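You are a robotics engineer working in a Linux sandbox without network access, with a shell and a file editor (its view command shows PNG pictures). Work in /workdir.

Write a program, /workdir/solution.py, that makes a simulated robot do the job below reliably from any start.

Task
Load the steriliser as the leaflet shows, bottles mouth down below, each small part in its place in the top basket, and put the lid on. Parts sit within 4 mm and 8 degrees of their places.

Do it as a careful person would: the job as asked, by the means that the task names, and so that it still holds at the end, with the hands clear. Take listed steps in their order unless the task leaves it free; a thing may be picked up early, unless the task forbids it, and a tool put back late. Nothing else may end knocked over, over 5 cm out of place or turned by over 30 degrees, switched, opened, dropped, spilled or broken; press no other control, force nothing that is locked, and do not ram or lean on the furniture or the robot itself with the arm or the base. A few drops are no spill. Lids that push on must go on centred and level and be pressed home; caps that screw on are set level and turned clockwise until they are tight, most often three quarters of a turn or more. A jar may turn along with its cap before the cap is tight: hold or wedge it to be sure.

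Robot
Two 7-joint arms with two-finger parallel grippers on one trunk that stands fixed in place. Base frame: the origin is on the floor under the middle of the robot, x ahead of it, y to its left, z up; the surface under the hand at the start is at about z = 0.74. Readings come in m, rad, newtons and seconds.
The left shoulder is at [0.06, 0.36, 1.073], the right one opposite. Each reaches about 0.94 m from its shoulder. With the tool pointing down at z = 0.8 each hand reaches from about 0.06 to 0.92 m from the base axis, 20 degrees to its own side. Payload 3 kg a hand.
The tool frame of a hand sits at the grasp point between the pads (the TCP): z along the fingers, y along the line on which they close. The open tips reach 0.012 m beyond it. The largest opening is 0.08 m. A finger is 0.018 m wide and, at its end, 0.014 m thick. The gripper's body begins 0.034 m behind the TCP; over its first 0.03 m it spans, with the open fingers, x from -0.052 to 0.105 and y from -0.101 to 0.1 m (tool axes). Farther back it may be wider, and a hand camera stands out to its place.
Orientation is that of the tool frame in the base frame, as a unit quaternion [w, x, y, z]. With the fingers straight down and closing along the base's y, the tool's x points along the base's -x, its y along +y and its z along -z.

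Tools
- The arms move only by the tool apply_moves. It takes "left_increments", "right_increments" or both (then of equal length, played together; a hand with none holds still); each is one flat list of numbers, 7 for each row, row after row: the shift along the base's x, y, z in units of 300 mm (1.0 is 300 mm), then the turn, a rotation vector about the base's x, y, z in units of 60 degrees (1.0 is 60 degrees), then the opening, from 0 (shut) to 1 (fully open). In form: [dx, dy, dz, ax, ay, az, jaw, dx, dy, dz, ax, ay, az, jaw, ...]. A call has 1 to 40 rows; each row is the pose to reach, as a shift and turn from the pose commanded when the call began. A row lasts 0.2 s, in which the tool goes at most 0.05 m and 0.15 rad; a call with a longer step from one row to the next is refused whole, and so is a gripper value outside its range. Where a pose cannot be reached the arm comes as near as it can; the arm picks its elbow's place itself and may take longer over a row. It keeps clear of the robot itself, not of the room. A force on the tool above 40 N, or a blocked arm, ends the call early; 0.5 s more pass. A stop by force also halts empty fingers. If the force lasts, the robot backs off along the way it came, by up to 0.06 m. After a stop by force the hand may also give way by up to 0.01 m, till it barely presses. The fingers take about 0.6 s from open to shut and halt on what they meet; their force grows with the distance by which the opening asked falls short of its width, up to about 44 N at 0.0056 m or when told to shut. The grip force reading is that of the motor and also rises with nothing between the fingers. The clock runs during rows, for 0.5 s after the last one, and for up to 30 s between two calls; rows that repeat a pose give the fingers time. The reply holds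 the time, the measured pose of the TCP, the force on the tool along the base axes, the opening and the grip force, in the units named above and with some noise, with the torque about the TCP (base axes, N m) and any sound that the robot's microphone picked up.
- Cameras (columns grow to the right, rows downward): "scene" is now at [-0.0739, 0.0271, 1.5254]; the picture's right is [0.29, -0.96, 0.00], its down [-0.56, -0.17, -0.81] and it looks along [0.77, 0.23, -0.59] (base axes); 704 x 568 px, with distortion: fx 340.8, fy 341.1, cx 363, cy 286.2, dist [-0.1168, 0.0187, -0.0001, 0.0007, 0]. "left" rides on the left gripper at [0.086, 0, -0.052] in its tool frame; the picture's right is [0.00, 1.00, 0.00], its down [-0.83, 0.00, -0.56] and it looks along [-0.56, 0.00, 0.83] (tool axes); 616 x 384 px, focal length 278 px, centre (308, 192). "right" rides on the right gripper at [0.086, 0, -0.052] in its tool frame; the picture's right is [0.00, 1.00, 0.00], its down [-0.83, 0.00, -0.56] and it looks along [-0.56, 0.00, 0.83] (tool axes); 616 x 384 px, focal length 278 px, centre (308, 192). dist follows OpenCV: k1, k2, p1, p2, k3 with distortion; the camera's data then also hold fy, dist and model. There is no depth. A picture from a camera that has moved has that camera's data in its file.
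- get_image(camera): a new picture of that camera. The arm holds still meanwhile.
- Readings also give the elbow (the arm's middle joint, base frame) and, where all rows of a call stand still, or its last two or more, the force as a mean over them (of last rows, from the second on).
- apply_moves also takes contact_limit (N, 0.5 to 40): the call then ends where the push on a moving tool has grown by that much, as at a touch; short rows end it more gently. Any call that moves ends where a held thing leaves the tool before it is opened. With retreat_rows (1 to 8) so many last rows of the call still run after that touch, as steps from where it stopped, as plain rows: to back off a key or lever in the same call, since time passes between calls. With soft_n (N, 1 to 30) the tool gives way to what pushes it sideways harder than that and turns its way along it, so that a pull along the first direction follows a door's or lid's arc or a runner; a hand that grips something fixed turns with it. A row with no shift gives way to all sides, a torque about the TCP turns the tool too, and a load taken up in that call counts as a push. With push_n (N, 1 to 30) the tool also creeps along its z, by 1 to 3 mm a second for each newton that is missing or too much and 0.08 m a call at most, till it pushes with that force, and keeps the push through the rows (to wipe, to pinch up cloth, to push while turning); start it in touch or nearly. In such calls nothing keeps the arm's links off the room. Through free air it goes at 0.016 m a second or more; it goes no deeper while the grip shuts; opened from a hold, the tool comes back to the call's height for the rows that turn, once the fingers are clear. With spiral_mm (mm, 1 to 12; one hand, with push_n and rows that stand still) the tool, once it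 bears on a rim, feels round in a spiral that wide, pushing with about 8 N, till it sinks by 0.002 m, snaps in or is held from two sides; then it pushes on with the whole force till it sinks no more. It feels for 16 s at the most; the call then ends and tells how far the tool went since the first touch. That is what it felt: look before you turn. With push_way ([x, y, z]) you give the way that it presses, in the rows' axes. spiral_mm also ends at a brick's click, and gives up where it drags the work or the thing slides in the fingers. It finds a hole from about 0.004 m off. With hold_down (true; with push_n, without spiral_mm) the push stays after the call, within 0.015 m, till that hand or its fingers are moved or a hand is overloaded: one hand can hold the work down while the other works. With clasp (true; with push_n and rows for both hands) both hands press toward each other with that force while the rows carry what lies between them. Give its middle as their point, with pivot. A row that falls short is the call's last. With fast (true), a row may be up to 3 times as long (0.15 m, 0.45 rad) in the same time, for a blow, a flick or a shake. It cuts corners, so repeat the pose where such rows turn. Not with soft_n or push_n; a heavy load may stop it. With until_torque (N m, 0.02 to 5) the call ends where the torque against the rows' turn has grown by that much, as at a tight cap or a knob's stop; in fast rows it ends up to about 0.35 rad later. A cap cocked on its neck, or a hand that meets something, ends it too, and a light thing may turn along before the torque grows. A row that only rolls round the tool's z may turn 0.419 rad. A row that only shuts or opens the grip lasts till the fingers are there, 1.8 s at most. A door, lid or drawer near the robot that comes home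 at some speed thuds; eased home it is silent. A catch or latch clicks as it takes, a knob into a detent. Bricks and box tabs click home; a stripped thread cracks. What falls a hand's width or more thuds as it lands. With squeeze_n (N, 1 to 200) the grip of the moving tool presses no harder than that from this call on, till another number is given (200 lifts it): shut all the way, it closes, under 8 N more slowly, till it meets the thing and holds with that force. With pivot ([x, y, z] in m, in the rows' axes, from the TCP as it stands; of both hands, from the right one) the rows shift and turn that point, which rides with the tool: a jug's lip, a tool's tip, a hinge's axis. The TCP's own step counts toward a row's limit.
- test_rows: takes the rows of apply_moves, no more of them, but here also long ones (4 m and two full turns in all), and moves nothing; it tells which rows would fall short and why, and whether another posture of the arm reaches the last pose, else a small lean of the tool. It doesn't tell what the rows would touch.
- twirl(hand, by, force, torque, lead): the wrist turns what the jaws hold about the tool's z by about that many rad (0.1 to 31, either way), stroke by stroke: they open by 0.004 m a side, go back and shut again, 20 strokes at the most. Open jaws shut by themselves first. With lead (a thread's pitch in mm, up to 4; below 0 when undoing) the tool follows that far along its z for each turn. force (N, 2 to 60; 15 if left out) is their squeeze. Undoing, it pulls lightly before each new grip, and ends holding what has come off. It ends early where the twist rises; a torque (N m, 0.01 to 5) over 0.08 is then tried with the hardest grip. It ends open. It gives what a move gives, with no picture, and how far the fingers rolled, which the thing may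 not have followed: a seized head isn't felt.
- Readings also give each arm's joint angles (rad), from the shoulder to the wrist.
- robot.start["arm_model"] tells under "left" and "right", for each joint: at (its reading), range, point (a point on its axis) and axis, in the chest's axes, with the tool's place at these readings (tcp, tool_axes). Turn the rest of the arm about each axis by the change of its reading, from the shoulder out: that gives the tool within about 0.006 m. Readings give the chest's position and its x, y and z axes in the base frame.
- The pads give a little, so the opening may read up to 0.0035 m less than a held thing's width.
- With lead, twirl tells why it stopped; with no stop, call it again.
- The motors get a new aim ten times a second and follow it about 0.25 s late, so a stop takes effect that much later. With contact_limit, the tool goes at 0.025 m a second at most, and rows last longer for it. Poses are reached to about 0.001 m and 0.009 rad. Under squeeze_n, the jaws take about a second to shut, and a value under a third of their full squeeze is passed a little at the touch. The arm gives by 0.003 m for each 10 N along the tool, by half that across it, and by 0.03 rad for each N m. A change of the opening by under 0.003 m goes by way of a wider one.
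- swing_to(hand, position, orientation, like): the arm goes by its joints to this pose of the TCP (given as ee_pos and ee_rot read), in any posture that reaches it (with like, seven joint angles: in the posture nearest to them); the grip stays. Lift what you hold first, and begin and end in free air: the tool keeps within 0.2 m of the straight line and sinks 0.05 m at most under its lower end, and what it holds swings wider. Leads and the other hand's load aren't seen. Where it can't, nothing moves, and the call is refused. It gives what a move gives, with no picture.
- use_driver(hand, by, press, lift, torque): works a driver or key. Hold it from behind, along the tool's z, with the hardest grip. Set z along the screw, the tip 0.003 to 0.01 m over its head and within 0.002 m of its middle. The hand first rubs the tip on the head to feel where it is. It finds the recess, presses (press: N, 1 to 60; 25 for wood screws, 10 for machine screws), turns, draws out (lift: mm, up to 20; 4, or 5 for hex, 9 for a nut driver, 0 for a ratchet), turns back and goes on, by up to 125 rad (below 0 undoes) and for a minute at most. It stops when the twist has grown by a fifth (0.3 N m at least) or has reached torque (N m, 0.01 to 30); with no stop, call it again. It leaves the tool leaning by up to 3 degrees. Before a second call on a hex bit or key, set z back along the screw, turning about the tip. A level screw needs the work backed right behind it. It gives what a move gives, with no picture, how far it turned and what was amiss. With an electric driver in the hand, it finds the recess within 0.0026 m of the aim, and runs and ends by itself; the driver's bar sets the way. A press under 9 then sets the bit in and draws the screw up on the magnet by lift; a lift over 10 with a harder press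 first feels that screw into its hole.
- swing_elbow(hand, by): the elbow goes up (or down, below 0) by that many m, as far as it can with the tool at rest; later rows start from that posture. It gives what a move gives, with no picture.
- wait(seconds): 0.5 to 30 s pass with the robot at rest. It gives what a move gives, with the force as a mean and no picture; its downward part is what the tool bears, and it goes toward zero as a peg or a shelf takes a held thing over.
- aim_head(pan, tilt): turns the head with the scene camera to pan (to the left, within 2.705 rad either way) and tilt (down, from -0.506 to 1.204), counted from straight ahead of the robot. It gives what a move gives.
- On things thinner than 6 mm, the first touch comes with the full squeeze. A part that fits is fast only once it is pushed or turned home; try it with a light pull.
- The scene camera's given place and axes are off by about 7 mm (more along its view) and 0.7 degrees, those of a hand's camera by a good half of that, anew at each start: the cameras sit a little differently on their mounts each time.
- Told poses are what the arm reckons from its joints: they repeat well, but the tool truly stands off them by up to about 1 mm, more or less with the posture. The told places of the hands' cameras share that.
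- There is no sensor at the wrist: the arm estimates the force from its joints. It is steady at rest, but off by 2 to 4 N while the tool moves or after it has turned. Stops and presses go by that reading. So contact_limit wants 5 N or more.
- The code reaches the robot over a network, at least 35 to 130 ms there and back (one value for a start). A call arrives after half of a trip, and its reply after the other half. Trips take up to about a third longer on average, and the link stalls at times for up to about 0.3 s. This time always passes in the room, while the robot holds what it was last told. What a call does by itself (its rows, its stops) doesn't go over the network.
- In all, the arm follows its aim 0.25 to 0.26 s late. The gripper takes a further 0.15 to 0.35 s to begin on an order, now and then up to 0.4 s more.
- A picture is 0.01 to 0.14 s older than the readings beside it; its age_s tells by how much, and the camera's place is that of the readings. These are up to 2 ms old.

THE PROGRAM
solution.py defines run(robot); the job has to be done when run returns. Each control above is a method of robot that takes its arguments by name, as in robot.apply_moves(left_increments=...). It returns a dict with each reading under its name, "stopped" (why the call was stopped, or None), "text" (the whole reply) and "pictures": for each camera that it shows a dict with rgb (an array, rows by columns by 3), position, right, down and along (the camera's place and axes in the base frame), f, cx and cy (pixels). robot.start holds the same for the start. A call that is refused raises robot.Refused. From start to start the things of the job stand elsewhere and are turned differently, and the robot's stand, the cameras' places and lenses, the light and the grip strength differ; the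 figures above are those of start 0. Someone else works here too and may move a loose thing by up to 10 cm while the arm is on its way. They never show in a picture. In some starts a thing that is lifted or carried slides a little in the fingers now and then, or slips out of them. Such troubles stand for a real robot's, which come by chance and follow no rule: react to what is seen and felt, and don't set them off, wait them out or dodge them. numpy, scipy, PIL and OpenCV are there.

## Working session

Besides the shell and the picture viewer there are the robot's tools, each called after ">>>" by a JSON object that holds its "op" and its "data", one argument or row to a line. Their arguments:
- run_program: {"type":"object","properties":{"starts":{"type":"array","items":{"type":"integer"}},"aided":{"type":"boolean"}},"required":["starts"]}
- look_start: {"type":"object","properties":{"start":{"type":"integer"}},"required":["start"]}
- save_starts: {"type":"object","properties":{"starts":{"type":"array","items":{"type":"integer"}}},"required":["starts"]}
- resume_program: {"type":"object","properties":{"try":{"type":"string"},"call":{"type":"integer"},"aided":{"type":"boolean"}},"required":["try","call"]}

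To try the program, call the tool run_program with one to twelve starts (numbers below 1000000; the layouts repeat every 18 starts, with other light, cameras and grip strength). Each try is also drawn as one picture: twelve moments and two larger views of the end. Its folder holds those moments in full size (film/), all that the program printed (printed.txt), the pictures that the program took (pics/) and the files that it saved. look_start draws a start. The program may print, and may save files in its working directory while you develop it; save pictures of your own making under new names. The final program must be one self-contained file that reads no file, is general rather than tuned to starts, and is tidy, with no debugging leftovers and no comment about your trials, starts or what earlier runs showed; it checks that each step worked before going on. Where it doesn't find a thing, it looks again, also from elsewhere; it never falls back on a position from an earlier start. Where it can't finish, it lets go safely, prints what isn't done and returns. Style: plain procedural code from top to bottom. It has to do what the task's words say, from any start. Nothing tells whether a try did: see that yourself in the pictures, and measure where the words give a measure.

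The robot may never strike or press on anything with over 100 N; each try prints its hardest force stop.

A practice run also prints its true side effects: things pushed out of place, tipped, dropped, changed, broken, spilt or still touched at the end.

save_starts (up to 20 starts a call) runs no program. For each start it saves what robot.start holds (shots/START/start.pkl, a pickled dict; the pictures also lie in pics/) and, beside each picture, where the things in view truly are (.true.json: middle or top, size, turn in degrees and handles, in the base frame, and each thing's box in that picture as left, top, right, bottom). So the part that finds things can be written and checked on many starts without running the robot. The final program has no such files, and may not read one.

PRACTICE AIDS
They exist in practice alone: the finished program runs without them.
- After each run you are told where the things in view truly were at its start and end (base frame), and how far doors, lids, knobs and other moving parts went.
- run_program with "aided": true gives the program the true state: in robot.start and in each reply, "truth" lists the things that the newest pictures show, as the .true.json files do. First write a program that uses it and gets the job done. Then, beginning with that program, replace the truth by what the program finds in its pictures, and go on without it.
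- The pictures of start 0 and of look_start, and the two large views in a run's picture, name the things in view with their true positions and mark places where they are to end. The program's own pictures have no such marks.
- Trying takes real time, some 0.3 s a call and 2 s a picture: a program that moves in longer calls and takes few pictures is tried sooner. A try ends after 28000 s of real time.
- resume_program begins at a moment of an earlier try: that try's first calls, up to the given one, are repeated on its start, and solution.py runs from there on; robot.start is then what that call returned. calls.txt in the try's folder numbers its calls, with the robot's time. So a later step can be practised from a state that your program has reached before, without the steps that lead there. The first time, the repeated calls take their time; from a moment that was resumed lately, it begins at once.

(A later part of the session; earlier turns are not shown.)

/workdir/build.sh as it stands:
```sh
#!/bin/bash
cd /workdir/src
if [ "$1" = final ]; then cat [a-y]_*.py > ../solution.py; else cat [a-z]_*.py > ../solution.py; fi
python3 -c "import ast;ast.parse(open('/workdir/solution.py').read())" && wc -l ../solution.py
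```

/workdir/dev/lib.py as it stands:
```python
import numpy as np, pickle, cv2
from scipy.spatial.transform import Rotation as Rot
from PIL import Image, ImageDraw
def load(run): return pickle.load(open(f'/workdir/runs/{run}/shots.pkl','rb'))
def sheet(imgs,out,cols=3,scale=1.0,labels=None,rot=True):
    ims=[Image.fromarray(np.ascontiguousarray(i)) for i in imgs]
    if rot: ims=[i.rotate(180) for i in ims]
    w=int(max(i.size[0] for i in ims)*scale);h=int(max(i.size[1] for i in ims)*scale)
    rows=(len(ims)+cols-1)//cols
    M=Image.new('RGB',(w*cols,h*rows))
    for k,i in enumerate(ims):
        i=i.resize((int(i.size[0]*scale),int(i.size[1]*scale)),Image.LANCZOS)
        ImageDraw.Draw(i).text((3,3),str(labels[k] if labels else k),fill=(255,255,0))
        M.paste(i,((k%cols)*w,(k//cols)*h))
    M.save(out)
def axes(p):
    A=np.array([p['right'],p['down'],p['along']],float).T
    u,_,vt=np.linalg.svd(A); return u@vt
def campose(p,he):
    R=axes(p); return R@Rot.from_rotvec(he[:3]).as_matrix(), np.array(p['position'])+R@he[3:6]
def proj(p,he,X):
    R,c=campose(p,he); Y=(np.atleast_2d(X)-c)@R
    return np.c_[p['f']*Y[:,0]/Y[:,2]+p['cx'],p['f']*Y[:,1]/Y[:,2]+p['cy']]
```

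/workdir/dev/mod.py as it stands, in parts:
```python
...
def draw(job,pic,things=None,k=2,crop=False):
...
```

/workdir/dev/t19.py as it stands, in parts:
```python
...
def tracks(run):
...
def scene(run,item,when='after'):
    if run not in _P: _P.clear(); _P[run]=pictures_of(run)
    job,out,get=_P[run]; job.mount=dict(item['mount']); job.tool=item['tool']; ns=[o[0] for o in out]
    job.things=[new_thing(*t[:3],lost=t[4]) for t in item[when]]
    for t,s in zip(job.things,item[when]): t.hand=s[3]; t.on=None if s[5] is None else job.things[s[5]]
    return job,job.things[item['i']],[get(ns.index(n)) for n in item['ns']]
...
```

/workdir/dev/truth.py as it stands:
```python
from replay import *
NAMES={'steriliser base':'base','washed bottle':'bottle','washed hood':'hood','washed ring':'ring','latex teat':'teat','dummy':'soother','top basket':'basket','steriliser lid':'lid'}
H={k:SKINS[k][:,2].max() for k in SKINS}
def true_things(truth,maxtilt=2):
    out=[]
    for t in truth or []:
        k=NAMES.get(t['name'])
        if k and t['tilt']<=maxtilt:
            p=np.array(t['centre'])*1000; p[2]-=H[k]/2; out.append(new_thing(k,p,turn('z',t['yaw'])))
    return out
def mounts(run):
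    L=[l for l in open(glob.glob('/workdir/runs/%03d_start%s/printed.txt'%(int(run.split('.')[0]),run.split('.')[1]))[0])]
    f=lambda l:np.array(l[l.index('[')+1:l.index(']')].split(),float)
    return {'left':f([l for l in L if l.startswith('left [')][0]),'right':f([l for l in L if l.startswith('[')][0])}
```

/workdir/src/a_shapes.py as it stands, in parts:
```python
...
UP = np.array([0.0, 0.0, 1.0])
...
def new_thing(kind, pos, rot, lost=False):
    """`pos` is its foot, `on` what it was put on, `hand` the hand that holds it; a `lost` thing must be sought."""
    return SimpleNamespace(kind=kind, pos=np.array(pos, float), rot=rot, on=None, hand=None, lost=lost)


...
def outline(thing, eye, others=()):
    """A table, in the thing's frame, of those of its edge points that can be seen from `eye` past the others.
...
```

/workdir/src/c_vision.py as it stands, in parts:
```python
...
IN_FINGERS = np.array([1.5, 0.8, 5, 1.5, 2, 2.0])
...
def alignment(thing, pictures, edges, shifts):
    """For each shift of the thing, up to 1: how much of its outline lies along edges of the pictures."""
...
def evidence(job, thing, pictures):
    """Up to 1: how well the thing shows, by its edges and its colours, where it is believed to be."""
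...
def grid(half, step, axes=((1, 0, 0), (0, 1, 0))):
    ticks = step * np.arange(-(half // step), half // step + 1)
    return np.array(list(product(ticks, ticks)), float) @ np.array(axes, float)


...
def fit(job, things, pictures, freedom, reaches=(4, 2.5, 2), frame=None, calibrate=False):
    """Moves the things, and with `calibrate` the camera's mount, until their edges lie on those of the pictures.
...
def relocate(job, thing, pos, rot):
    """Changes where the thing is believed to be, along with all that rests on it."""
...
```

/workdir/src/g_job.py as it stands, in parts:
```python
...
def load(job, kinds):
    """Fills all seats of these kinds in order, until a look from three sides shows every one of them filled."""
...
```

```bash
cd /workdir && python3 - <<'E'
import cv2,numpy as np,json
rows=[('022_start5415',['026_left','097_left','291_left','301_left']),('022_start216',['260_right','264_right','088_right','093_right']),('022_start5418',['162_right','164_right','169_right','171_right'])]
out=[]
for d,names in rows:
    t=[]
    for n in names:
        im=cv2.resize(cv2.rotate(cv2.imread(f'runs/{d}/pics/{n}.png'),cv2.ROTATE_180),(385,240),interpolation=cv2.INTER_AREA); cv2.putText(im,d.split('start')[1]+' '+n,(5,20),0,0.6,(0,255,255),2); t.append(im)
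    out.append(np.hstack(t))
cv2.imwrite('/tmp/a.png',np.vstack(out))
for d,ns in (('022_start216',[300,304,309,314,316,318,320,322,326,331,334]),('021_start200',[285,289,294,299,305,309,311,313]),('022_start5415',[291,299,307,311,315])):
    print(d)
    for n in ns:
        j=json.load(open(f'runs/{d}/pics/{n}_left.json')); print('  ',n,np.round(1000*np.array(j['position']),1),np.round(j['along'],2))
E
```

```text
022_start216
   300 [937.5 559.8 923.1] [ 0.01  0.   -1.  ]
   304 [ 631.9  133.9 1104.5] [ 0.01  0.01 -1.  ]
   309 [ 631.2  130.4 1098.5] [ 0.01  0.03 -1.  ]
   314 [ 631.   130.  1099.6] [ 0.03  0.04 -1.  ]
   316 [ 758.8  135.5 1093.3] [-0.47 -0.07 -0.88]
   318 [ 517.1  264.2 1126.3] [ 0.23 -0.41 -0.88]
   320 [ 489.8  -26.9 1126. ] [ 0.31  0.36 -0.88]
   322 [ 548.5   43.1 1058.9] [ 0.37  0.42 -0.83]
   326 [ 548.1   43.6 1063.8] [ 0.37  0.42 -0.83]
   331 [ 551.9   44.7 1059.5] [ 0.34  0.39 -0.85]
   334 [ 758.2  136.4 1093.9] [-0.46 -0.08 -0.88]
021_start200
   285 [952.4 517.9 920.6] [ 0.01 -0.   -1.  ]
   289 [ 716.4  110.4 1101.6] [ 0. -0. -1.]
   294 [ 709.   114.2 1098.3] [ 0.06 -0.02 -1.  ]
   299 [ 708.   114.5 1106.3] [ 0.09 -0.02 -1.  ]
   305 [ 705.3  116.2 1103.2] [ 0.13 -0.03 -0.99]
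   309 [ 701.3  117.7 1101. ] [ 0.16 -0.03 -0.99]
   311 [ 732.9  129.4 1173.7] [-0.07 -0.02 -1.  ]
   313 [ 590.9  273.9 1125. ] [ 0.23 -0.41 -0.88]
022_start5415
   291 [942.3 362.1 923. ] [ 0.01  0.   -1.  ]
   299 [ 763.9  301.  1153.4] [-0.08 -0.01 -1.  ]
   307 [868.1 376.6 894.2] [-0.39 -0.14 -0.91]
   311 [ 681.5  -27.7 1073.2] [-0.33 -0.24 -0.91]
   315 [ 680.6  -30.1 1070.3] [-0.33 -0.25 -0.91]
```

View /tmp/a.png

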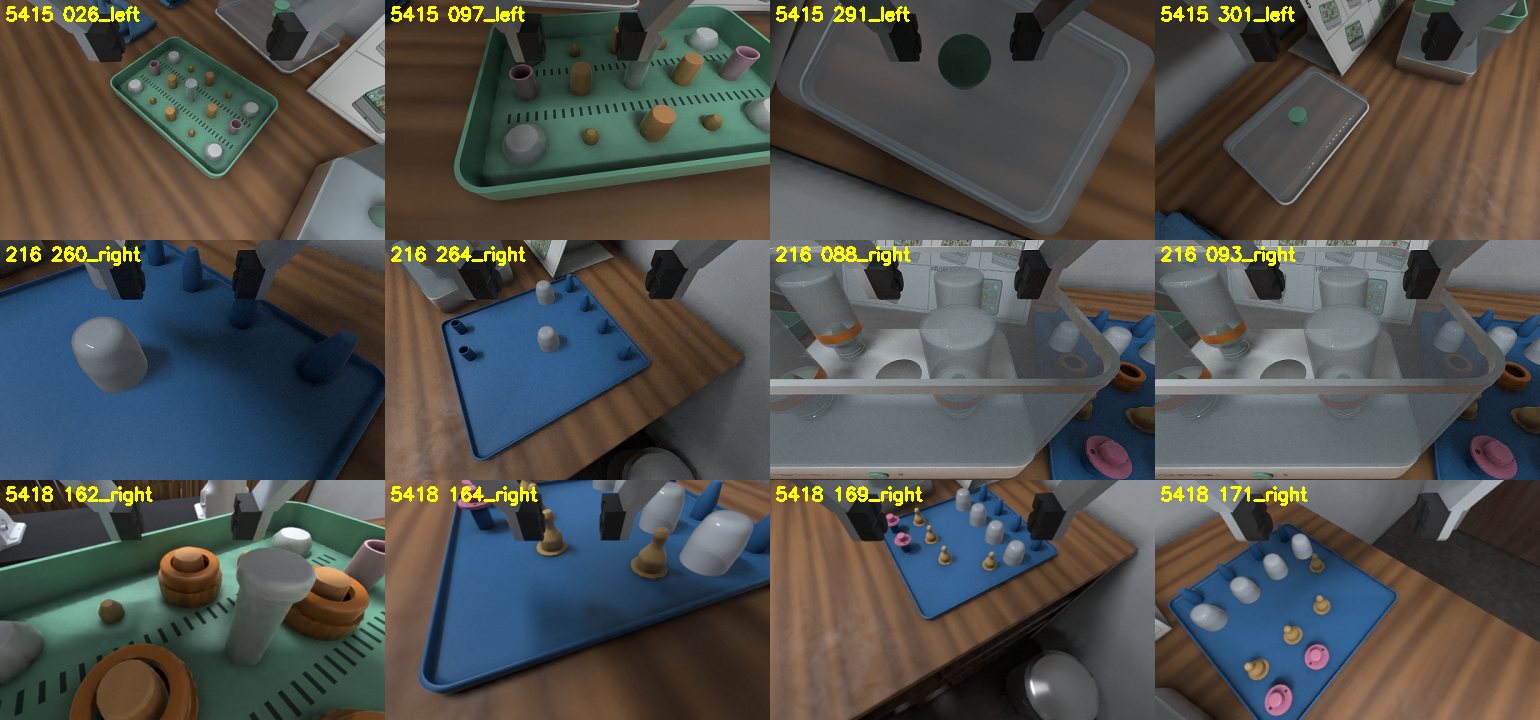

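```bash
cd /workdir && python3 - <<'E'
import cv2,numpy as np,json
rows=[('021_start200',['289_left','294_left','305_left']),('022_start216',['304_left','309_left','314_left']),('022_start216',['316_left','318_left','320_left'])]
out=[]
for d,names in rows:
    t=[]
    for n in names:
        im=cv2.resize(cv2.rotate(cv2.imread(f'runs/{d}/pics/{n}.png'),cv2.ROTATE_180),(513,320),interpolation=cv2.INTER_AREA); cv2.putText(im,d.split('start')[1]+' '+n,(5,20),0,0.6,(0,255,255),2); t.append(im)
    out.append(np.hstack(t))
cv2.imwrite('/tmp/a.png',np.vstack(out))
E
sed -n '240,270p' runs/021_start200/calls.txt | awk '{printf "%s:%s%s ", $1,$2,($4=="get_image"?"(pic)":"")}'; echo; sed -n '255,292p' runs/022_start216/calls.txt | awk '{printf "%s:%s%s ", $1,$2,($4=="get_image"?"(pic)":"")}'; echo
for d in runs/02[12]_*; do echo -n "$(basename $d | sed 's/.*start//'):$(ls $d/pics/*.png | sed 's/.*_//' | cut -c1 | tr -d '\n' | grep -o 'l*r\{0,3\}$' | tr -d '\n' | wc -c) "; done
```

```text
240:562.4(pic) 241:567.6 242:567.7(pic) 243:577.3 244:581.5 245:581.6(pic) 246:584.2 247:585.8 248:590.7 249:590.8(pic) 250:594.2 251:595.2 252:596.4 253:597.9 254:598.1(pic) 255:601.9 256:602.9 257:604.3 258:605.8 259:605.8(pic) 260:609.4 261:610.4 262:611.8 263:613.5 264:613.6(pic) 265:617.3 266:618.7 267:620.1 268:620.2(pic) 269:623.0 270:623.0(pic) 
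255:578.9(pic) 256:584.1 257:584.1(pic) 258:592.9 259:596.8 260:596.9(pic) 261:599.5 262:601.1 263:606.4 264:606.4(pic) 265:609.8 266:610.7 267:611.9 268:613.4 269:613.5(pic) 270:617.4 271:618.8 272:620.0 273:620.0(pic) 274:623.5 275:623.5(pic) 276:628.7 277:628.7(pic) 278:633.9 279:634.0(pic) 280:637.9 281:638.0(pic) 282:640.6 283:642.2 284:643.9 285:644.0(pic) 286:647.8 287:649.2 288:650.4 289:650.5(pic) 290:657.4 291:660.4 292:660.5(pic) 
200:12 201:9 202:10 203:9 204:9 205:9 206:9 207:9 208:9 209:9 210:9 211:9 212:9 213:6 214:9 215:9 216:16 217:9 5414:9 5415:10 5416:9 5417:9 5418:9 5419:9 
```

View /tmp/a.png

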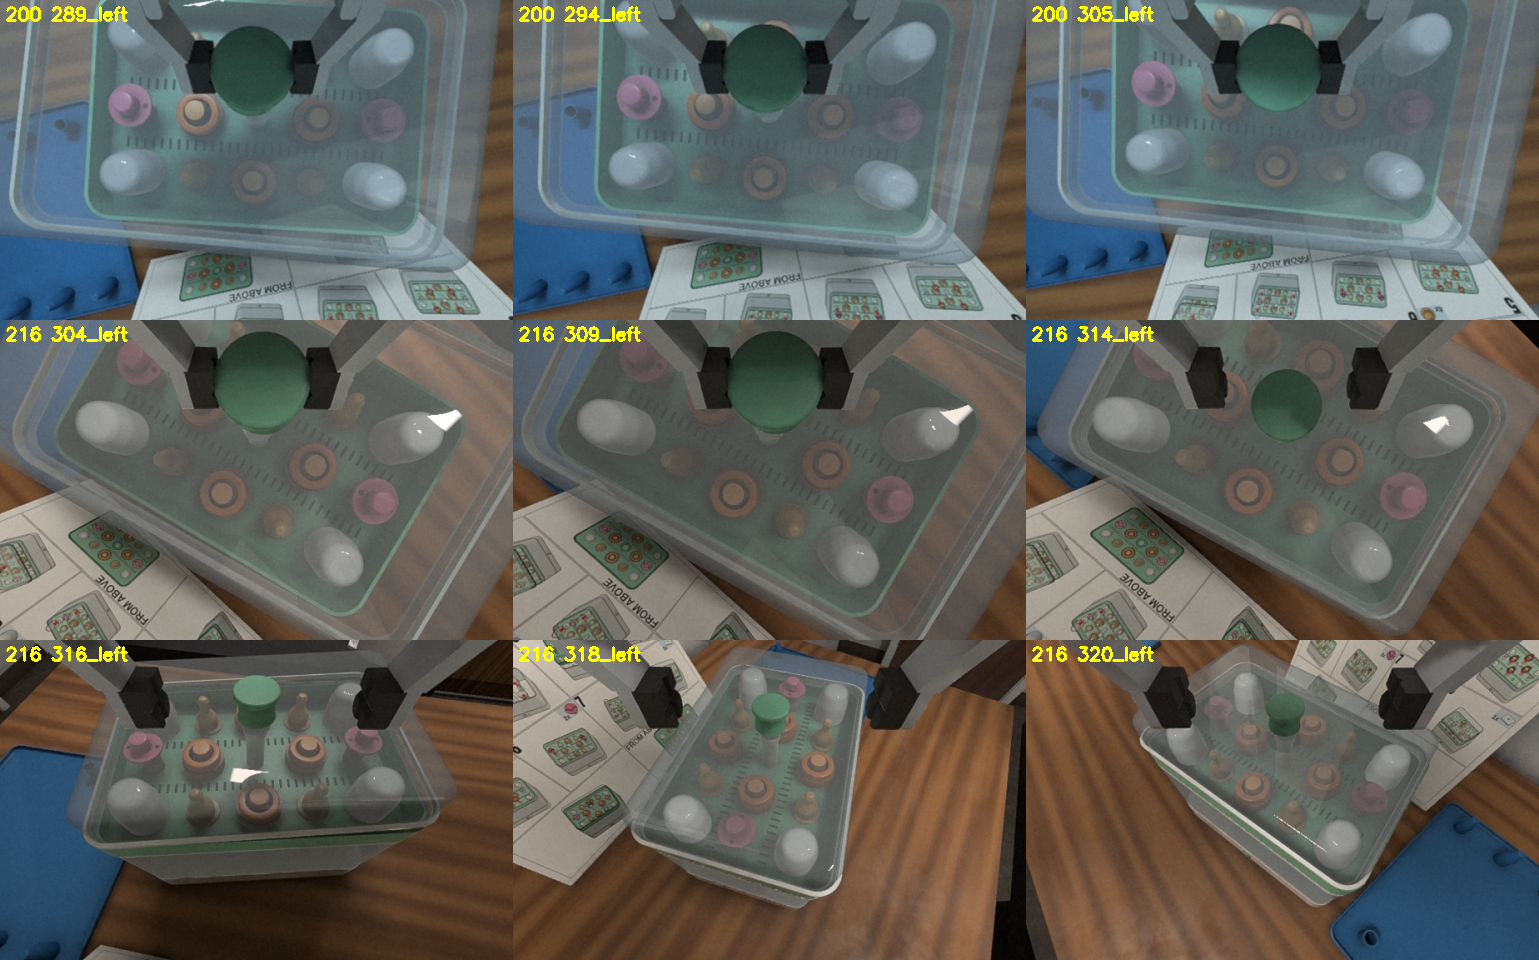

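```bash
cd /workdir && ./build.sh && grep -n "^DROPS" solution.py
```

```text
1556 ../solution.py
1527:DROPS = (0, ())
```

>>> {"op": "run_program", "data": {
  "starts": [200,216,202],
  "aided": true
}}

```text
start 200: the program ran to its end; ended at 615 s after 260 calls; force stops 0; side effects: none; picture: runs/023_start200/film.png
truly, at the start (base frame, m): steriliser base middle [0.68, 0.123, 0.818], turned -107.0 degrees; washed bottle middle [0.857, -0.158, 0.794], turned -90.0 degrees; washed hood middle [0.793, -0.158, 0.765], turned -90.0 degrees; washed ring middle [0.729, -0.158, 0.754], turned -90.0 degrees; latex teat middle [0.665, -0.158, 0.763], turned -90.0 degrees; washed bottle middle [0.857, -0.23, 0.794], turned -90.0 degrees; washed hood middle [0.793, -0.23, 0.765], turned -90.0 degrees; washed ring middle [0.729, -0.23, 0.754], turned -90.0 degrees; latex teat middle [0.665, -0.23, 0.763], turned -90.0 degrees; washed bottle middle [0.858, -0.302, 0.794], turned -90.0 degrees; washed hood middle [0.794, -0.302, 0.765], turned -90.0 degrees; washed ring middle [0.73, -0.302, 0.754], turned -90.0 degrees; latex teat middle [0.666, -0.302, 0.763], turned -90.0 degrees; washed bottle middle [0.858, -0.374, 0.794], turned -90.0 degrees; washed hood middle [0.794, -0.374, 0.765], turned -90.0 degrees; washed ring middle [0.73, -0.374, 0.754], turned -90.0 degrees
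truly, at the end (base frame, m): steriliser base middle [0.68, 0.123, 0.818], turned -107.0 degrees; washed bottle middle [0.622, 0.064, 0.836], turned -107.0 degrees; washed hood middle [0.658, 0.238, 0.915], turned -27.0 degrees; washed ring middle [0.666, 0.073, 0.904], turned -87.0 degrees; latex teat middle [0.643, 0.189, 0.913], turned -86.0 degrees; washed bottle middle [0.697, 0.042, 0.836], turned -87.0 degrees; washed hood middle [0.704, 0.006, 0.915], turned -77.0 degrees; washed ring middle [0.736, 0.108, 0.904], turned -57.0 degrees; latex teat middle [0.613, 0.089, 0.913], turned -86.0 degrees; washed hood middle [0.597, 0.038, 0.915], turned -67.0 degrees; washed ring middle [0.629, 0.138, 0.904], turned -87.0 degrees; latex teat middle [0.721, 0.056, 0.913], turned -97.0 degrees; washed hood middle [0.765, 0.207, 0.915], turned -137.0 degrees; washed ring middle [0.696, 0.172, 0.904], turned -76.0 degrees; latex teat middle [0.749, 0.156, 0.913], turned 23.0 degrees; dummy middle [0.65, 0.023, 0.916], turned -107.0 degrees

start 216: the program ran to its end; ended at 637 s after 280 calls; force stops 0; side effects: none; picture: runs/023_start216/film.png
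truly, at the start (base frame, m): steriliser base middle [0.606, 0.108, 0.818], turned -77.0 degrees; washed bottle middle [0.828, -0.112, 0.794], turned -90.0 degrees; washed hood middle [0.764, -0.112, 0.765], turned -90.0 degrees; washed ring middle [0.7, -0.112, 0.754], turned -90.0 degrees; latex teat middle [0.636, -0.112, 0.763], turned -90.0 degrees; washed bottle middle [0.828, -0.184, 0.794], turned -90.0 degrees; washed hood middle [0.764, -0.184, 0.765], turned -90.0 degrees; washed ring middle [0.7, -0.184, 0.754], turned -90.0 degrees; latex teat middle [0.636, -0.184, 0.763], turned -90.0 degrees; washed bottle middle [0.828, -0.256, 0.794], turned -90.0 degrees; washed hood middle [0.764, -0.256, 0.765], turned -90.0 degrees; washed ring middle [0.7, -0.256, 0.754], turned -90.0 degrees; latex teat middle [0.636, -0.256, 0.763], turned -90.0 degrees; washed bottle middle [0.828, -0.328, 0.794], turned -90.0 degrees; washed hood middle [0.764, -0.328, 0.765], turned -90.0 degrees; washed ring middle [0.7, -0.328, 0.754], turned -90.0 degrees
truly, at the end (base frame, m): steriliser base middle [0.606, 0.108, 0.818], turned -77.0 degrees; washed hood middle [0.575, -0.007, 0.915], turned -96.0 degrees; washed ring middle [0.551, 0.094, 0.904], turned -57.0 degrees; latex teat middle [0.564, 0.044, 0.913], turned -126.0 degrees; washed hood middle [0.528, 0.195, 0.915], turned -96.0 degrees; washed ring middle [0.595, 0.157, 0.904], turned -66.0 degrees; latex teat middle [0.54, 0.145, 0.913], turned -87.0 degrees; washed bottle middle [0.662, 0.046, 0.836], turned -87.0 degrees; washed hood middle [0.683, 0.017, 0.915], turned -87.0 degrees; washed ring middle [0.662, 0.119, 0.904], turned -88.0 degrees; latex teat middle [0.672, 0.069, 0.913], turned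 -85.0 degrees; washed hood middle [0.637, 0.22, 0.915], turned -107.0 degrees; washed ring middle [0.618, 0.056, 0.904], turned -87.0 degrees; latex teat middle [0.649, 0.17, 0.913], turned -76.0 degrees; dummy middle [0.583, 0.207, 0.916], turned -77.0 degrees; dummy middle [0.63, 0.005, 0.916], turned -77.0 degrees

start 202: the program ran to its end; ended at 602 s after 257 calls; force stops 0; side effects: none; picture: runs/023_start202/film.png
truly, at the start (base frame, m): steriliser base middle [0.634, 0.019, 0.818], turned -107.0 degrees; washed bottle middle [0.828, -0.212, 0.794], turned -90.0 degrees; washed hood middle [0.764, -0.212, 0.765], turned -90.0 degrees; washed ring middle [0.7, -0.212, 0.754], turned -90.0 degrees; latex teat middle [0.636, -0.212, 0.763], turned -90.0 degrees; washed bottle middle [0.828, -0.284, 0.794], turned -90.0 degrees; washed hood middle [0.764, -0.284, 0.765], turned -90.0 degrees; washed ring middle [0.7, -0.284, 0.754], turned -90.0 degrees; latex teat middle [0.636, -0.284, 0.763], turned -90.0 degrees; washed bottle middle [0.828, -0.356, 0.794], turned -90.0 degrees; washed hood middle [0.764, -0.356, 0.765], turned -90.0 degrees; washed ring middle [0.7, -0.356, 0.754], turned -90.0 degrees; latex teat middle [0.636, -0.356, 0.763], turned -90.0 degrees; washed bottle middle [0.828, -0.428, 0.794], turned -90.0 degrees; washed hood middle [0.764, -0.428, 0.765], turned -90.0 degrees; washed ring middle [0.7, -0.428, 0.754], turned -90.0 degrees
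truly, at the end (base frame, m): steriliser base middle [0.634, 0.019, 0.818], turned -107.0 degrees; washed bottle middle [0.575, -0.039, 0.836], turned -96.0 degrees; washed hood middle [0.551, -0.065, 0.915], turned -86.0 degrees; washed ring middle [0.618, -0.031, 0.904], turned -97.0 degrees; latex teat middle [0.673, -0.047, 0.913], turned -86.0 degrees; washed bottle middle [0.652, -0.062, 0.836], turned -107.0 degrees; washed hood middle [0.61, 0.134, 0.915], turned -97.0 degrees; washed ring middle [0.688, 0.003, 0.904], turned -96.0 degrees; latex teat middle [0.566, -0.015, 0.913], turned -97.0 degrees; washed hood middle [0.659, -0.097, 0.915], turned -86.0 degrees; washed ring middle [0.648, 0.068, 0.904], turned -87.0 degrees; latex teat middle [0.595, 0.085, 0.913], turned -87.0 degrees; washed hood middle [0.717, 0.102, 0.915], turned -97.0 degrees; washed ring middle [0.581, 0.034, 0.904], turned -126.0 degrees; latex teat middle [0.703, 0.053, 0.913], turned -96.0 degrees; dummy middle [0.604, -0.081, 0.916], turned -106.0 degrees
```

```bash
cd /workdir && cp backup/final_v1.py solution.py; for s in 200 216 202; do grep -a -A14 "^lid" runs/023_start$s/printed.txt | grep -av "^LOOK\|^ *$\|^calls\|^The\|track3" | cut -c1-150; done
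echo; python3 - <<'E'
import glob,re
# lid: tilt of the grasp, attempts, height at release, how far it moved on release
for f in sorted(glob.glob('/workdir/runs/01[56]_*/printed.txt')+glob.glob('/workdir/runs/020_*/printed.txt')):
    s=open(f,errors='ignore').read()
    if '\nlid ' not in s: continue
    s=s[s.index('\nlid '):]
    print(f.split('/')[-2][1:].replace('_start','.'),re.search(r'tilt (\S+)',s)[1],'tries',s.count('in hand lid'),re.findall(r'in hand lid (\S+) (\[.*\])',s)[0],re.findall(r'let go (\[.*\])',s))
E
```

```text
lid left [915. 512. 740.] lean 0 [0. 0.] cost 99 tip 42+0 yaw -170 tilt 35 w 34 cpu 0.2
   track1 lid 0.74 [-0.2  0.5 -0.1] [0.  0.1 0. ]
   in hand lid 0.70 [0.4 0.5 1.6] [-0.3  0.1 -0.1]
   track1 basket 0.76 [ 0.1 -0.3  0.2] [0.1 0.  0.1]
   let go [ 1.4 -0.2 -2.6] drop 0 yaw -193 tilt 35
   track1 lid 0.68 [-1.9 -1.5 -0.4] [0.2 0.  0.2]
lid left [903. 547. 740.] lean 0 [0. 0.] cost 63 tip 42+0 yaw -160 tilt 35 w 34 cpu 0.3
   track1 lid 0.75 [ 0.2 -0.3 -0.1] [0.1 0.1 0.1]
   in hand lid 0.55 [ 0.7  0.1 -0.1] [ 0.5 -1.7 -0.9]
   track1 basket 0.74 [ 0.3 -0.1 -0.3] [-0.1 -0.   0.1]
   in hand lid 0.55 [ 0.6 -0.4 -0.9] [-0.  -0.5  0.1]
   track1 basket 0.74 [-0.8  0.2 -0.5] [ 0.  0. -0.]
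   in hand lid 0.67 [-5.7 -0.4 -2.3] [ 0.2 -3.1 -0.3]
   track1 basket 0.74 [ 0.7 -0.5  0.6] [0.  0.  0.1]
   in hand lid 0.76 [0.5 0.7 3.1] [-0.2  1.8 -0.7]
   track1 basket 0.77 [ 0.2  0.3 -0.1] [ 0. -0. -0.]
   let go [ 1.1 -0.6  0.7] drop 0 yaw -138 tilt 39
   track1 lid 0.68 [-0.5 -0.7  0.1] [0.  0.2 0.1]
lid left [889. 495. 740.] lean 0 [0. 0.] cost 66 tip 42+0 yaw -120 tilt 45 w 34 cpu 0.2
   track1 lid 0.82 [-0.4 -0.3  0.2] [ 0.1 -0.1 -0.1]
   in hand lid 0.76 [-0.3 -0.6  0.5] [ 0.1  0.3 -0.2]
   track1 basket 0.83 [-0.4 -0.  -0.2] [-0.1 -0.1 -0. ]
   let go [-0.5 -0.2 -0.7] drop 0 yaw -138 tilt 44
   track1 lid 0.71 [-0.5  0.2 -0.3] [ 0.1 -0.1 -0.2]

15.17 40 tries 1 ('0.83', '[-0.7  0.  -0.7] [ 0.2 -0.  -0.3]') ['[ 0.2 -0.8 -0.9]']
15.3 35 tries 1 ('0.72', '[-0.1  0.1  0.4] [-0.2  0.2 -0. ]') ['[-0.6 -1.1 -1. ]']
15.4 45 tries 1 ('0.75', '[-0.2  0.8  0. ] [-0.1  0.1 -0.2]') ['[-0.3 -0.4 -1.1]']
15.5 40 tries 2 ('0.55', '[-4.9  0.4  3. ] [-0.4  0.4  0. ]') ['[-0.7 -1.1 -7.6]']
15.8 30 tries 1 ('0.77', '[0.3 0.6 0.6] [-0.1  0.1  0.2]') ['[ 0.4 -0.8 -0.7]']
16.100 45 tries 2 ('0.67', '[-0.1  0.4  0.3] [-0.6 -0.9  1.1]') ['[ 0.4 -0.6  0.8]', '[ 0.3 -0.6 -0.2]']
16.101 40 tries 1 ('0.81', '[-0.1  0.3  0.1] [-0.2  0.4  0. ]') ['[-0.  -1.1 -1. ]']
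16.102 35 tries 1 ('0.66', '[-4.5 -0.   4.9] [-0.5 -0.7  1.4]') ['[-0.9 -0.7 -4.7]']
16.103 40 tries 1 ('0.65', '[-7.   0.3  5.5] [ 0.2  0.8 -0.5]') ['[-0.7 -0.5 -1.2]']
16.104 35 tries 3 ('0.58', '[0.6 0.4 0.8] [-0.2 -0.2  0. ]') ['[-0.6 -1.1 -2. ]']
16.105 35 tries 1 ('0.80', '[-0.5  0.  -0. ] [-0.2 -0.1 -0.2]') ['[-0.7 -0.1 -1.2]']
16.30 35 tries 1 ('0.84', '[-2.   0.5  3.1] [-0.2  0.2  0.4]') ['[-0.3 -0.6 -0.6]']
16.32 35 tries 1 ('0.87', '[0.1 0.4 0.3] [-0.2  0.  -0.2]') ['[-0.3 -0.4 -1.3]']
16.33 35 tries 1 ('0.82', '[-0.1 -0.1  0.5] [-0.2  0.  -0.2]') ['[-0.2 -1.  -2. ]']
20.127 35 tries 1 ('0.81', '[-0.1 -0.9  0. ] [-0.2  0.1  0.1]') ['[-0.6 -0.2 -0.9]']
20.128 35 tries 1 ('0.84', '[-0.4 -0.2 -0.2] [0.1 0.2 0.1]') ['[ 0.1 -0.7 -1.5]']
20.137 40 tries 1 ('0.84', '[ 0.  -0.4 -0.1] [0.1 0.2 0.2]') ['[-1.1 -0.6 -0.9]']
20.141 35 tries 1 ('0.85', '[-0.8 -0.7 -0.1] [0.  0.  0.1]') ['[ 0.4 -0.6 -1.2]']
```

```bash
cd /workdir/dev && cat replay.py | head -50; cat t24.py | head -50
```

```text
from mod import *
class End(Exception): pass
def getlog(run):
    run,_,st=str(run).partition('.'); d=glob.glob(f'/workdir/runs/{int(run):03d}_start{st or "*"}')[0]; return pickle.load(open(d+'/log.pkl','rb'))
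def unpack(r):
    r=dict(r)
    if r.get('pictures'): r['pictures']={c:{**p,'rgb':cv2.imdecode(p['rgb'],1)} for c,p in r['pictures'].items()}
    return r
class Player:
    Refused=KeyError
    def __init__(s,run,stop=None): s.start,s.log=getlog(run); s.i=0; s.stop=stop or len(s.log); s.last=None
    def __getattr__(s,name):
        def call(**kw):
            if s.i>=s.stop or s.log[s.i][0]!=name: raise End(f'{s.i} {name}')
            s.i+=1; s.last=unpack(s.log[s.i-1][2]); return s.last
        return call
def pictures_of(run,job=None):
    """all pictures of a run with call number and truth"""
    pl=Player(run); job=job or begin(pl); out=[]
    for n,(name,kw,r) in enumerate(pl.log):
        if 'left_ee_pos' in r: take_readings(job,r)
        if name=='get_image':
            h=kw['camera']; out.append((n+1,h,r,job.tool[h],job.width[h]))
    def get(k):
        n,h,r,tool,w=out[k]; p=aim(job,new_picture(job,h,unpack(r)['pictures'][h],tool,w)); p.truth=r.get('truth'); p.n=n; return p
    return job,out,get
def play(run,stop=None,hook=None):
    pl=Player(run,stop); J=[]; b=built.begin; ph=built.photograph
    def begin2(r): J.append(b(r)); J[0].shots=[]; return J[0]
    def photo(job,hand):
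        if hook and job.shots: hook(job,job.shots[-1])
        p=ph(job,hand); p.truth=pl.last.get('truth'); p.n=pl.i; job.shots.append(p); return p
    built.begin=begin2; built.photograph=photo
    try: built.run(pl)
    except End as e: print('end of log',e)
    except Exception: import traceback; traceback.print_exc()
    built.begin=b; built.photograph=ph
    return J[0]
"""crop of before/after fits: t24.py RUN kind idx,idx"""
from t19 import *
run=sys.argv[1]; I=[i for i in tracks(run) if i['kind'] in sys.argv[2].split(',')]; rows=[]
print([(k,i['fn'][:6],i['ns'][0],i['before'][i['i']][3]) for k,i in enumerate(I)])
for k in sys.argv[3].split(','):
    ims=[]
    job,t,P=scene(run,I[int(k)],'before'); c=project(P[0],middle(t)).astype(int); R=70
    def crop(im,k): 
        im=np.pad(im,((R*k,R*k),(R*k,R*k),(0,0))); return im[c[1]*k:(c[1]+2*R)*k,c[0]*k:(c[0]+2*R)*k][::-1,::-1]
    ims.append(crop(cv2.resize(np.clip(P[0].smooth*1.3,0,255).astype(np.uint8),None,fx=3,fy=3,interpolation=cv2.INTER_CUBIC),3))
    for when in ('before','after'):
        job,t,P=scene(run,I[int(k)],when); print(k,when,show(t),'%.2f'%evidence(job,t,P),len(visible_edges(job,t,P[0])))
        ims.append(crop(draw(job,P[0],[t],k=3),3))
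    rows.append(np.hstack(ims))
cv2.imwrite('/tmp/a.png',np.vstack(rows)[...,::-1])
```

```bash
cd /workdir/dev && cat mod.py | head -20; cat t19.py | head -45
```

```text
import sys,glob,types,time,pickle
sys.path.insert(0,'/workdir/dev')
from lib import sheet, load as loadrun
src=''.join(open(f).read() for f in sorted(glob.glob('/workdir/src/[a-y]_*.py')))
open('/workdir/dev/built.py','w').write(src)
from built import *
import built
def mkjob(): return SimpleNamespace(things=[],mount={'left':np.zeros(6),'right':np.zeros(6)},cast={'left':np.zeros(2),'right':np.zeros(2)})
def topic(job,p):
    h=p['cam']; s=p['state']; q=s[h+'_ee_rot']
    pic=aim(job,new_picture(job,h,p,(1000*np.array(s[h+'_ee_pos']),Rotation.from_quat(q,scalar_first=True).as_matrix()),1000*s[h+'_grip_width']))
    return pic
def draw(job,pic,things=None,k=2,crop=False):
    im=cv2.resize(np.clip(pic.smooth*1.3,0,255).astype(np.uint8),None,fx=k,fy=k,interpolation=cv2.INTER_CUBIC)
    fr=cv2.resize(pic.free.astype(np.uint8),None,fx=k,fy=k,interpolation=cv2.INTER_NEAREST); im[cv2.morphologyEx(fr,cv2.MORPH_GRADIENT,np.ones((2,2),np.uint8))>0]=(0,255,255)
    Q=[]
    for t in things or job.things:
        e=visible_edges(job,t,pic); q=project(pic,t.pos+e['point']@t.rot.T); Q.append(q)
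        for s,b in zip(q,e['border']): cv2.circle(im,tuple(np.round(((s+.5)*k-.5)*16).astype(int).tolist()),14,(255,0,0) if b else (255,255,0),-1,cv2.LINE_AA,4)
    Q=np.concatenate(Q+[np.zeros((0,2))])
"""replay RUN with its own solution and draw what each track call saw: t19.py RUN kind [first n]"""
from truth import *
import io,contextlib
def tracks(run):
    d=glob.glob('/workdir/runs/%03d_start%s'%(int(run.split('.')[0]),run.split('.')[1]))[0]
    if os.path.exists(d+'/tracks.pkl'): return pickle.load(open(d+'/tracks.pkl','rb'))
    src=open(d+'/solution.py').read().replace('\n_watch()','\n'); m=types.ModuleType('old'); exec(src,m.__dict__)
    pl=Player(run); items=[]; ph=m.photograph
    def photo(job,hand): p=ph(job,hand); p.n=pl.i; return p
    def snap(job): return [(t.kind,t.pos,t.rot,t.hand,t.lost,[u is t.on for u in job.things].index(True) if t.on else None) for t in job.things]
    def hook(name):
        inner=getattr(m,name)
        def outer(job,thing,pics,arg):
            before=snap(job); r=inner(job,thing,pics,arg)
            items.append(dict(fn=name,i=[t is thing for t in job.things].index(True),kind=thing.kind,ns=[p.n for p in pics],before=before,after=snap(job),arg=arg,r=r,tool=dict(job.tool),mount=dict(job.mount)))
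            if sum(i['fn']=='find_part' for i in items)>7: raise End('enough')
            return r
        setattr(m,name,outer)
    for name in ('track','find_part','find_large'): hook(name)
    m.photograph=photo
    with contextlib.redirect_stdout(io.StringIO()):
        if getattr(m,'DROPS',[0])[0]: m._drops(int(abs(pl.start['left_ee_pos'][0] * 1e4 + pl.start['right_ee_pos'][1] * 1e6)) + int(pl.start['pictures']['left']['rgb'].sum()), *m.DROPS)
        try: m._run(pl)
        except End as e: print(e,file=sys.stderr)
    pickle.dump(items,open(d+'/tracks.pkl','wb')); return items
import os
_P={}
def scene(run,item,when='after'):
    if run not in _P: _P.clear(); _P[run]=pictures_of(run)
    job,out,get=_P[run]; job.mount=dict(item['mount']); job.tool=item['tool']; ns=[o[0] for o in out]
    job.things=[new_thing(*t[:3],lost=t[4]) for t in item[when]]
    for t,s in zip(job.things,item[when]): t.hand=s[3]; t.on=None if s[5] is None else job.things[s[5]]
    return job,job.things[item['i']],[get(ns.index(n)) for n in item['ns']]
if __name__=='__main__':
    run=sys.argv[1]; I=[i for i in tracks(run) if i['kind'] in sys.argv[2].split(',')]; ims=[]
    print([(k,i['fn'][:6],i['ns'][0]) for k,i in enumerate(I)])
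    for k in sys.argv[3].split(','):
        job,t,P=scene(run,I[int(k)]); print(k,show(t),'%.2f'%evidence(job,t,P))
        ims+=[draw(job,p,[t],k=1)[::-1,::-1] for p in P]
    ims+=[ims[0]*0]*(len(ims)%2)
    cv2.imwrite('/tmp/a.png',np.vstack([np.hstack(ims[i:i+2]) for i in range(0,len(ims),2)])[...,::-1])
```

```bash
cd /workdir/dev && cat > t42.py <<'E'
"""landscape of in-hand fits of the lid/basket: t42.py KIND RUN.."""
from t19 import *
def frame_of(job,t):
    pivot,across=job.tool[t.hand][0],job.tool[t.hand][1][:,1]; return pivot,np.c_[np.cross(across,UP),across,UP]
def delta(a,b,fr):
    spin=b[1]@a[1].T; d=(b[0]-fr[0]-spin@(a[0]-fr[0]))@fr[1]
    return np.r_[d,Rotation.from_matrix(spin).as_rotvec(degrees=True)@fr[1]].round(1)
if __name__=='__main__':
  for run in sys.argv[2:]:
    for it in [i for i in tracks(run) if i['kind']==sys.argv[1] and i['before'][i['i']][3]]:
        job,t,P=scene(run,it,'before'); fr=frame_of(job,t); p0=(t.pos,t.rot); got=it['after'][it['i']][1:3]
        relocate(job,t,*got); print(run,it['ns'],'got %.2f'%evidence(job,t,P),delta(p0,got,fr)); res=[]
        for a,z in product(range(-6,7,2),range(-9,10,3)):
            s=Rotation.from_rotvec(a*fr[1][:,1],degrees=True).as_matrix()
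            relocate(job,t,fr[0]+s@(p0[0]-fr[0])+z*UP,s@p0[1]); fit(job,[t],P,IN_FINGERS,(4,2.5,2),fr); fit(job,[t],P,IN_FINGERS,(4,2.5,2),fr)
            res.append((evidence(job,t,P),delta(p0,(t.pos,t.rot),fr)))
        res.sort(key=lambda r:-r[0]); shown=[]
        for e,d in res:
            if all(abs(d-x).max()>1.2 for x in shown) and len(shown)<3: shown.append(d); print('      %.2f'%e,d,sum(abs(d-y).max()<=1.2 for _,y in res))
E
OMP_NUM_THREADS=1 timeout 560 python3 t42.py lid 23.216 > /tmp/o1 2>&1 & OMP_NUM_THREADS=1 timeout 560 python3 t42.py lid 16.104 15.5 > /tmp/o2 2>&1; wait; cat /tmp/o1 /tmp/o2
```

```text
23.216 [254] got 0.55 [-2.2 -0.   0.6  0.1 -1.7  1. ]
      0.55 [ 0.6  0.1  7.  -0.2 -0.7  0.5] 1
      0.54 [-1.6 -0.2 10.   0.2 -4.8 -0.5] 1
      0.53 [-0.6  0.1  2.   0.1 -1.8  0.3] 1
23.216 [259] got 0.55 [-0.5 -0.4  1.1 -0.  -0.5 -0.1]
      0.61 [ 2.5 -0.9 -5.6 -0.3 -1.4  0.3] 1
      0.60 [ 2.4 -0.8 -3.5 -0.5 -2.2 -0. ] 1
      0.57 [ 1.3 -0.5  5.5 -0.5 -5.6 -0.8] 1
23.216 [264] got 0.67 [ 2.9 -0.4 -1.3  0.  -3.1  0.4]
      0.68 [ 2.2  0.2 -2.2 -0.4 -3.3  0.6] 1
      0.66 [ 2.1 -0.6 -0.8  0.3 -2.7  1.2] 1
      0.63 [ 3.3 -0.8 -6.9  0.2 -1.2  0.8] 1
23.216 [269] got 0.76 [-0.6  0.2 -2.1  0.6  1.8  0.4]
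      0.76 [-0.2  0.3 -2.4  0.6  2.1  0.4] 2
      0.61 [-1.   0.3  3.   0.3 -0.   0.1] 1
      0.61 [ 0.1  0.3 -3.  -0.2 -0.7 -0.1] 2
16.104 [246] got 0.58 [-1.1  0.2 -0.3  0.1 -0.2 -0.1]
      0.69 [ 2.3 -0.  -3.   0.1  1.1 -1.6] 1
      0.65 [ 2.3  0.1 -0.8 -0.   0.  -0.4] 1
      0.60 [ 0.2  0.2  2.3 -0.4 -1.7 -1.4] 1
16.104 [251] got 0.58 [ 2.9  0.   1.2  0.1  0.5 -0. ]
      0.64 [ 2.4  0.1 -4.1 -0.4 -1.2 -0.9] 1
      0.60 [ 1.8 -0.   2.9  0.  -3.3 -1.1] 1
      0.58 [ 0.6  0.1  4.8  0.1 -4.5 -1.2] 1
16.104 [256] got 0.77 [ 1.5  0.1 -2.   0.2 -1.5 -1.1]
      0.77 [ 1.5  0.1 -2.1  0.2 -1.5 -1.1] 3
      0.59 [ 0.1  0.1  2.2 -0.5 -3.4 -0.9] 1
      0.58 [ 2.  -0.1 -9.6  0.1 -2.4 -1. ] 1
15.5 [263] got 0.55 [ 2.2  0.1 -5.5  0.3  0.4 -0.3]
      0.54 [ 1.6  0.1 -6.6  0.2  0.5 -0.2] 1
      0.54 [ 2.   0.  -3.7  0.3 -0.4  0. ] 1
      0.54 [ 0.9 -0.   8.  -0.7  1.7 -0.2] 3
15.5 [268] got 0.59 [ 2.6  0.4 -5.5  0.1  3.7 -0.5]
      0.65 [-0.1 -0.2  2.2  0.4 -2.2 -0.7] 4
      0.60 [ 0.7  0.2 -6.1  0.3 -2.3 -1.2] 1
      0.60 [-0.  -0.1  2.7 -0.5 -0.  -1.5] 1
```

```bash
cd /workdir/dev && cat > t43.py <<'E'
from t42 import *
ims=[]
for run in sys.argv[1:]:
    for it in [i for i in tracks(run) if i['kind']=='lid' and i['before'][i['i']][3]][:2]:
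        job,t,P=scene(run,it,'before'); fr=frame_of(job,t); p0=(t.pos,t.rot); got=it['after'][it['i']][1:3]
        relocate(job,t,*got); print(run,it['ns'],'got %.2f'%evidence(job,t,P),delta(p0,got,fr)); res=[]; a0=draw(job,P[0],[t],k=1)[::-1,::-1]
        sh=grid(12,1,fr[1].T[::2]); t0=time.time()
        for a,y in product(np.arange(-8,9,1),np.arange(-4,4.1,1)):
            s=Rotation.from_rotvec(fr[1]@(0,a,y),degrees=True).as_matrix(); g=new_thing('lid',fr[0]+s@(p0[0]-fr[0]),s@p0[1])
            sc=alignment(g,P,[outline(g,P[0].eye)],sh); g.pos=g.pos+sh[sc.argmax()]; res.append((sc.max(),g))
        res.sort(key=lambda r:-r[0]); out=[]
        for sc,g in res[:12]:
            relocate(job,t,g.pos,g.rot); fit(job,[t],P,IN_FINGERS,(2,2,2),fr); out.append((evidence(job,t,P),sc,delta(p0,(g.pos,g.rot),fr),delta(p0,(t.pos,t.rot),fr),t.pos,t.rot))
        out.sort(key=lambda r:-r[0])
        for o in out[:3]: print('      %.2f from %.2f'%o[:2],o[2],o[3])
        print('   cpu %.0f'%(time.time()-t0))
E
OMP_NUM_THREADS=1 timeout 560 python3 t43.py 23.216 > /tmp/o1 2>&1 & OMP_NUM_THREADS=1 timeout 560 python3 t43.py 16.104 15.5 > /tmp/o2 2>&1; wait; cat /tmp/o1 /tmp/o2
```

```text
23.216 [254] got 0.55 [-2.2 -0.   0.6  0.1 -1.7  1. ]
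      0.65 from 0.56 [10.  0. 12.  0. -1.  1.] [10.  -0.  11.8 -0.5 -1.   0.8]
      0.65 from 0.64 [12.  0. 12.  0.  0.  1.] [11.   0.1 13.3 -0.2 -1.   0.7]
      0.61 from 0.60 [12.  0. 12.  0.  0.  0.] [11.9 -0.1 13.3  0.  -0.5  0.3]
   cpu 1
23.216 [259] got 0.55 [-0.5 -0.4  1.1 -0.  -0.5 -0.1]
      0.65 from 0.60 [ 9.  -0.2 12.  -0.  -3.   0. ] [10.   0.   7.4 -0.4 -1.1  0.3]
      0.65 from 0.63 [12.  -0.1  7.   0.   0.   0. ] [11.5 -0.   8.3 -0.1 -0.7 -0. ]
      0.65 from 0.67 [11.  -0.1  9.  -0.  -1.   0. ] [10.8  0.1  8.1 -0.2 -0.9  0.1]
   cpu 1
16.104 [246] got 0.58 [-1.1  0.2 -0.3  0.1 -0.2 -0.1]
      0.79 from 0.68 [ 2.  0. -1. -0.  0. -1.] [ 2.7  0.  -1.7 -0.2  1.  -1.4]
      0.79 from 0.69 [ 3.  0. -2. -0.  1. -2.] [ 2.8  0.  -1.7 -0.2  1.1 -1.4]
      0.78 from 0.73 [ 3.  0. -2. -0.  1. -1.] [ 2.8  0.  -1.8 -0.2  1.1 -1.4]
   cpu 1
16.104 [251] got 0.58 [ 2.9  0.   1.2  0.1  0.5 -0. ]
      0.69 from 0.64 [ 4.  0. -2. -0. -1. -1.] [ 3.6 -0.  -2.   0.3 -1.  -1.2]
      0.68 from 0.61 [ 4.  0. -2. -0. -1. -2.] [ 3.6  0.  -2.   0.3 -1.  -1.1]
      0.68 from 0.61 [ 5.  0. -3. -0.  0. -1.] [ 3.7  0.1 -2.1  0.2 -0.9 -1.1]
   cpu 1
15.5 [263] got 0.55 [ 2.2  0.1 -5.5  0.3  0.4 -0.3]
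      0.66 from 0.62 [  5.   0. -11.  -0.   3.  -3.] [  4.1  -0.5 -10.2   0.5   2.6  -3. ]
      0.66 from 0.62 [  3.   0. -10.   0.   2.  -3.] [ 2.9 -0.4 -9.8  0.4  2.1 -2.8]
      0.66 from 0.62 [  7.   0. -12.   0.   5.  -2.] [  6.2  -0.1 -11.    0.4   4.1  -2.3]
   cpu 1
15.5 [268] got 0.59 [ 2.6  0.4 -5.5  0.1  3.7 -0.5]
      0.71 from 0.63 [ 4. -0. -4. -0.  1. -2.] [ 3.5 -0.6 -3.9  0.1  1.  -2.2]
      0.70 from 0.66 [ 2. -0. -3. -0. -0. -3.] [ 1.8 -0.2 -3.1  0.1 -0.3 -2.8]
      0.70 from 0.61 [ 5. -0. -5. -0.  2. -2.] [ 4.  -0.3 -4.2  0.1  1.4 -2.5]
   cpu 1
```

```bash
cd /workdir/dev && cat > t44.py <<'E'
"""collect in-hand pictures of lid and basket whose first attempt went straight in"""
from t42 import *
out=[]
for run in sys.argv[2:]:
    try: I=tracks(run)
    except Exception as e: print(run,'no replay',e); continue
    for kind in('lid','basket'):
        its=[i for i in I if i['kind']==kind and i['fn']=='track' and i['before'][i['i']][3]]
        if its:
            job,t,P=scene(run,its[-1],'after'); out.append((run,kind,len(its),SimpleNamespace(things=job.things,tool=job.tool,mount=job.mount),t,P))
            out[-1]=pickle.loads(pickle.dumps(out[-1]))
pickle.dump(out,open(sys.argv[1],'wb')); print(len(out))
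E
OMP_NUM_THREADS=1 timeout 575 python3 t44.py /tmp/c1.pkl 23.216 23.200 23.202 20.127 20.141 16.100 16.102 16.103 > /tmp/o1 2>&1 & OMP_NUM_THREADS=1 timeout 575 python3 t44.py /tmp/c2.pkl 16.104 16.105 16.30 16.101 15.3 15.4 15.8 15.17 20.137 > /tmp/o2 2>&1; wait; tail -3 /tmp/o1 /tmp/o2
```

```text
tail: option used in invalid context -- 3
```

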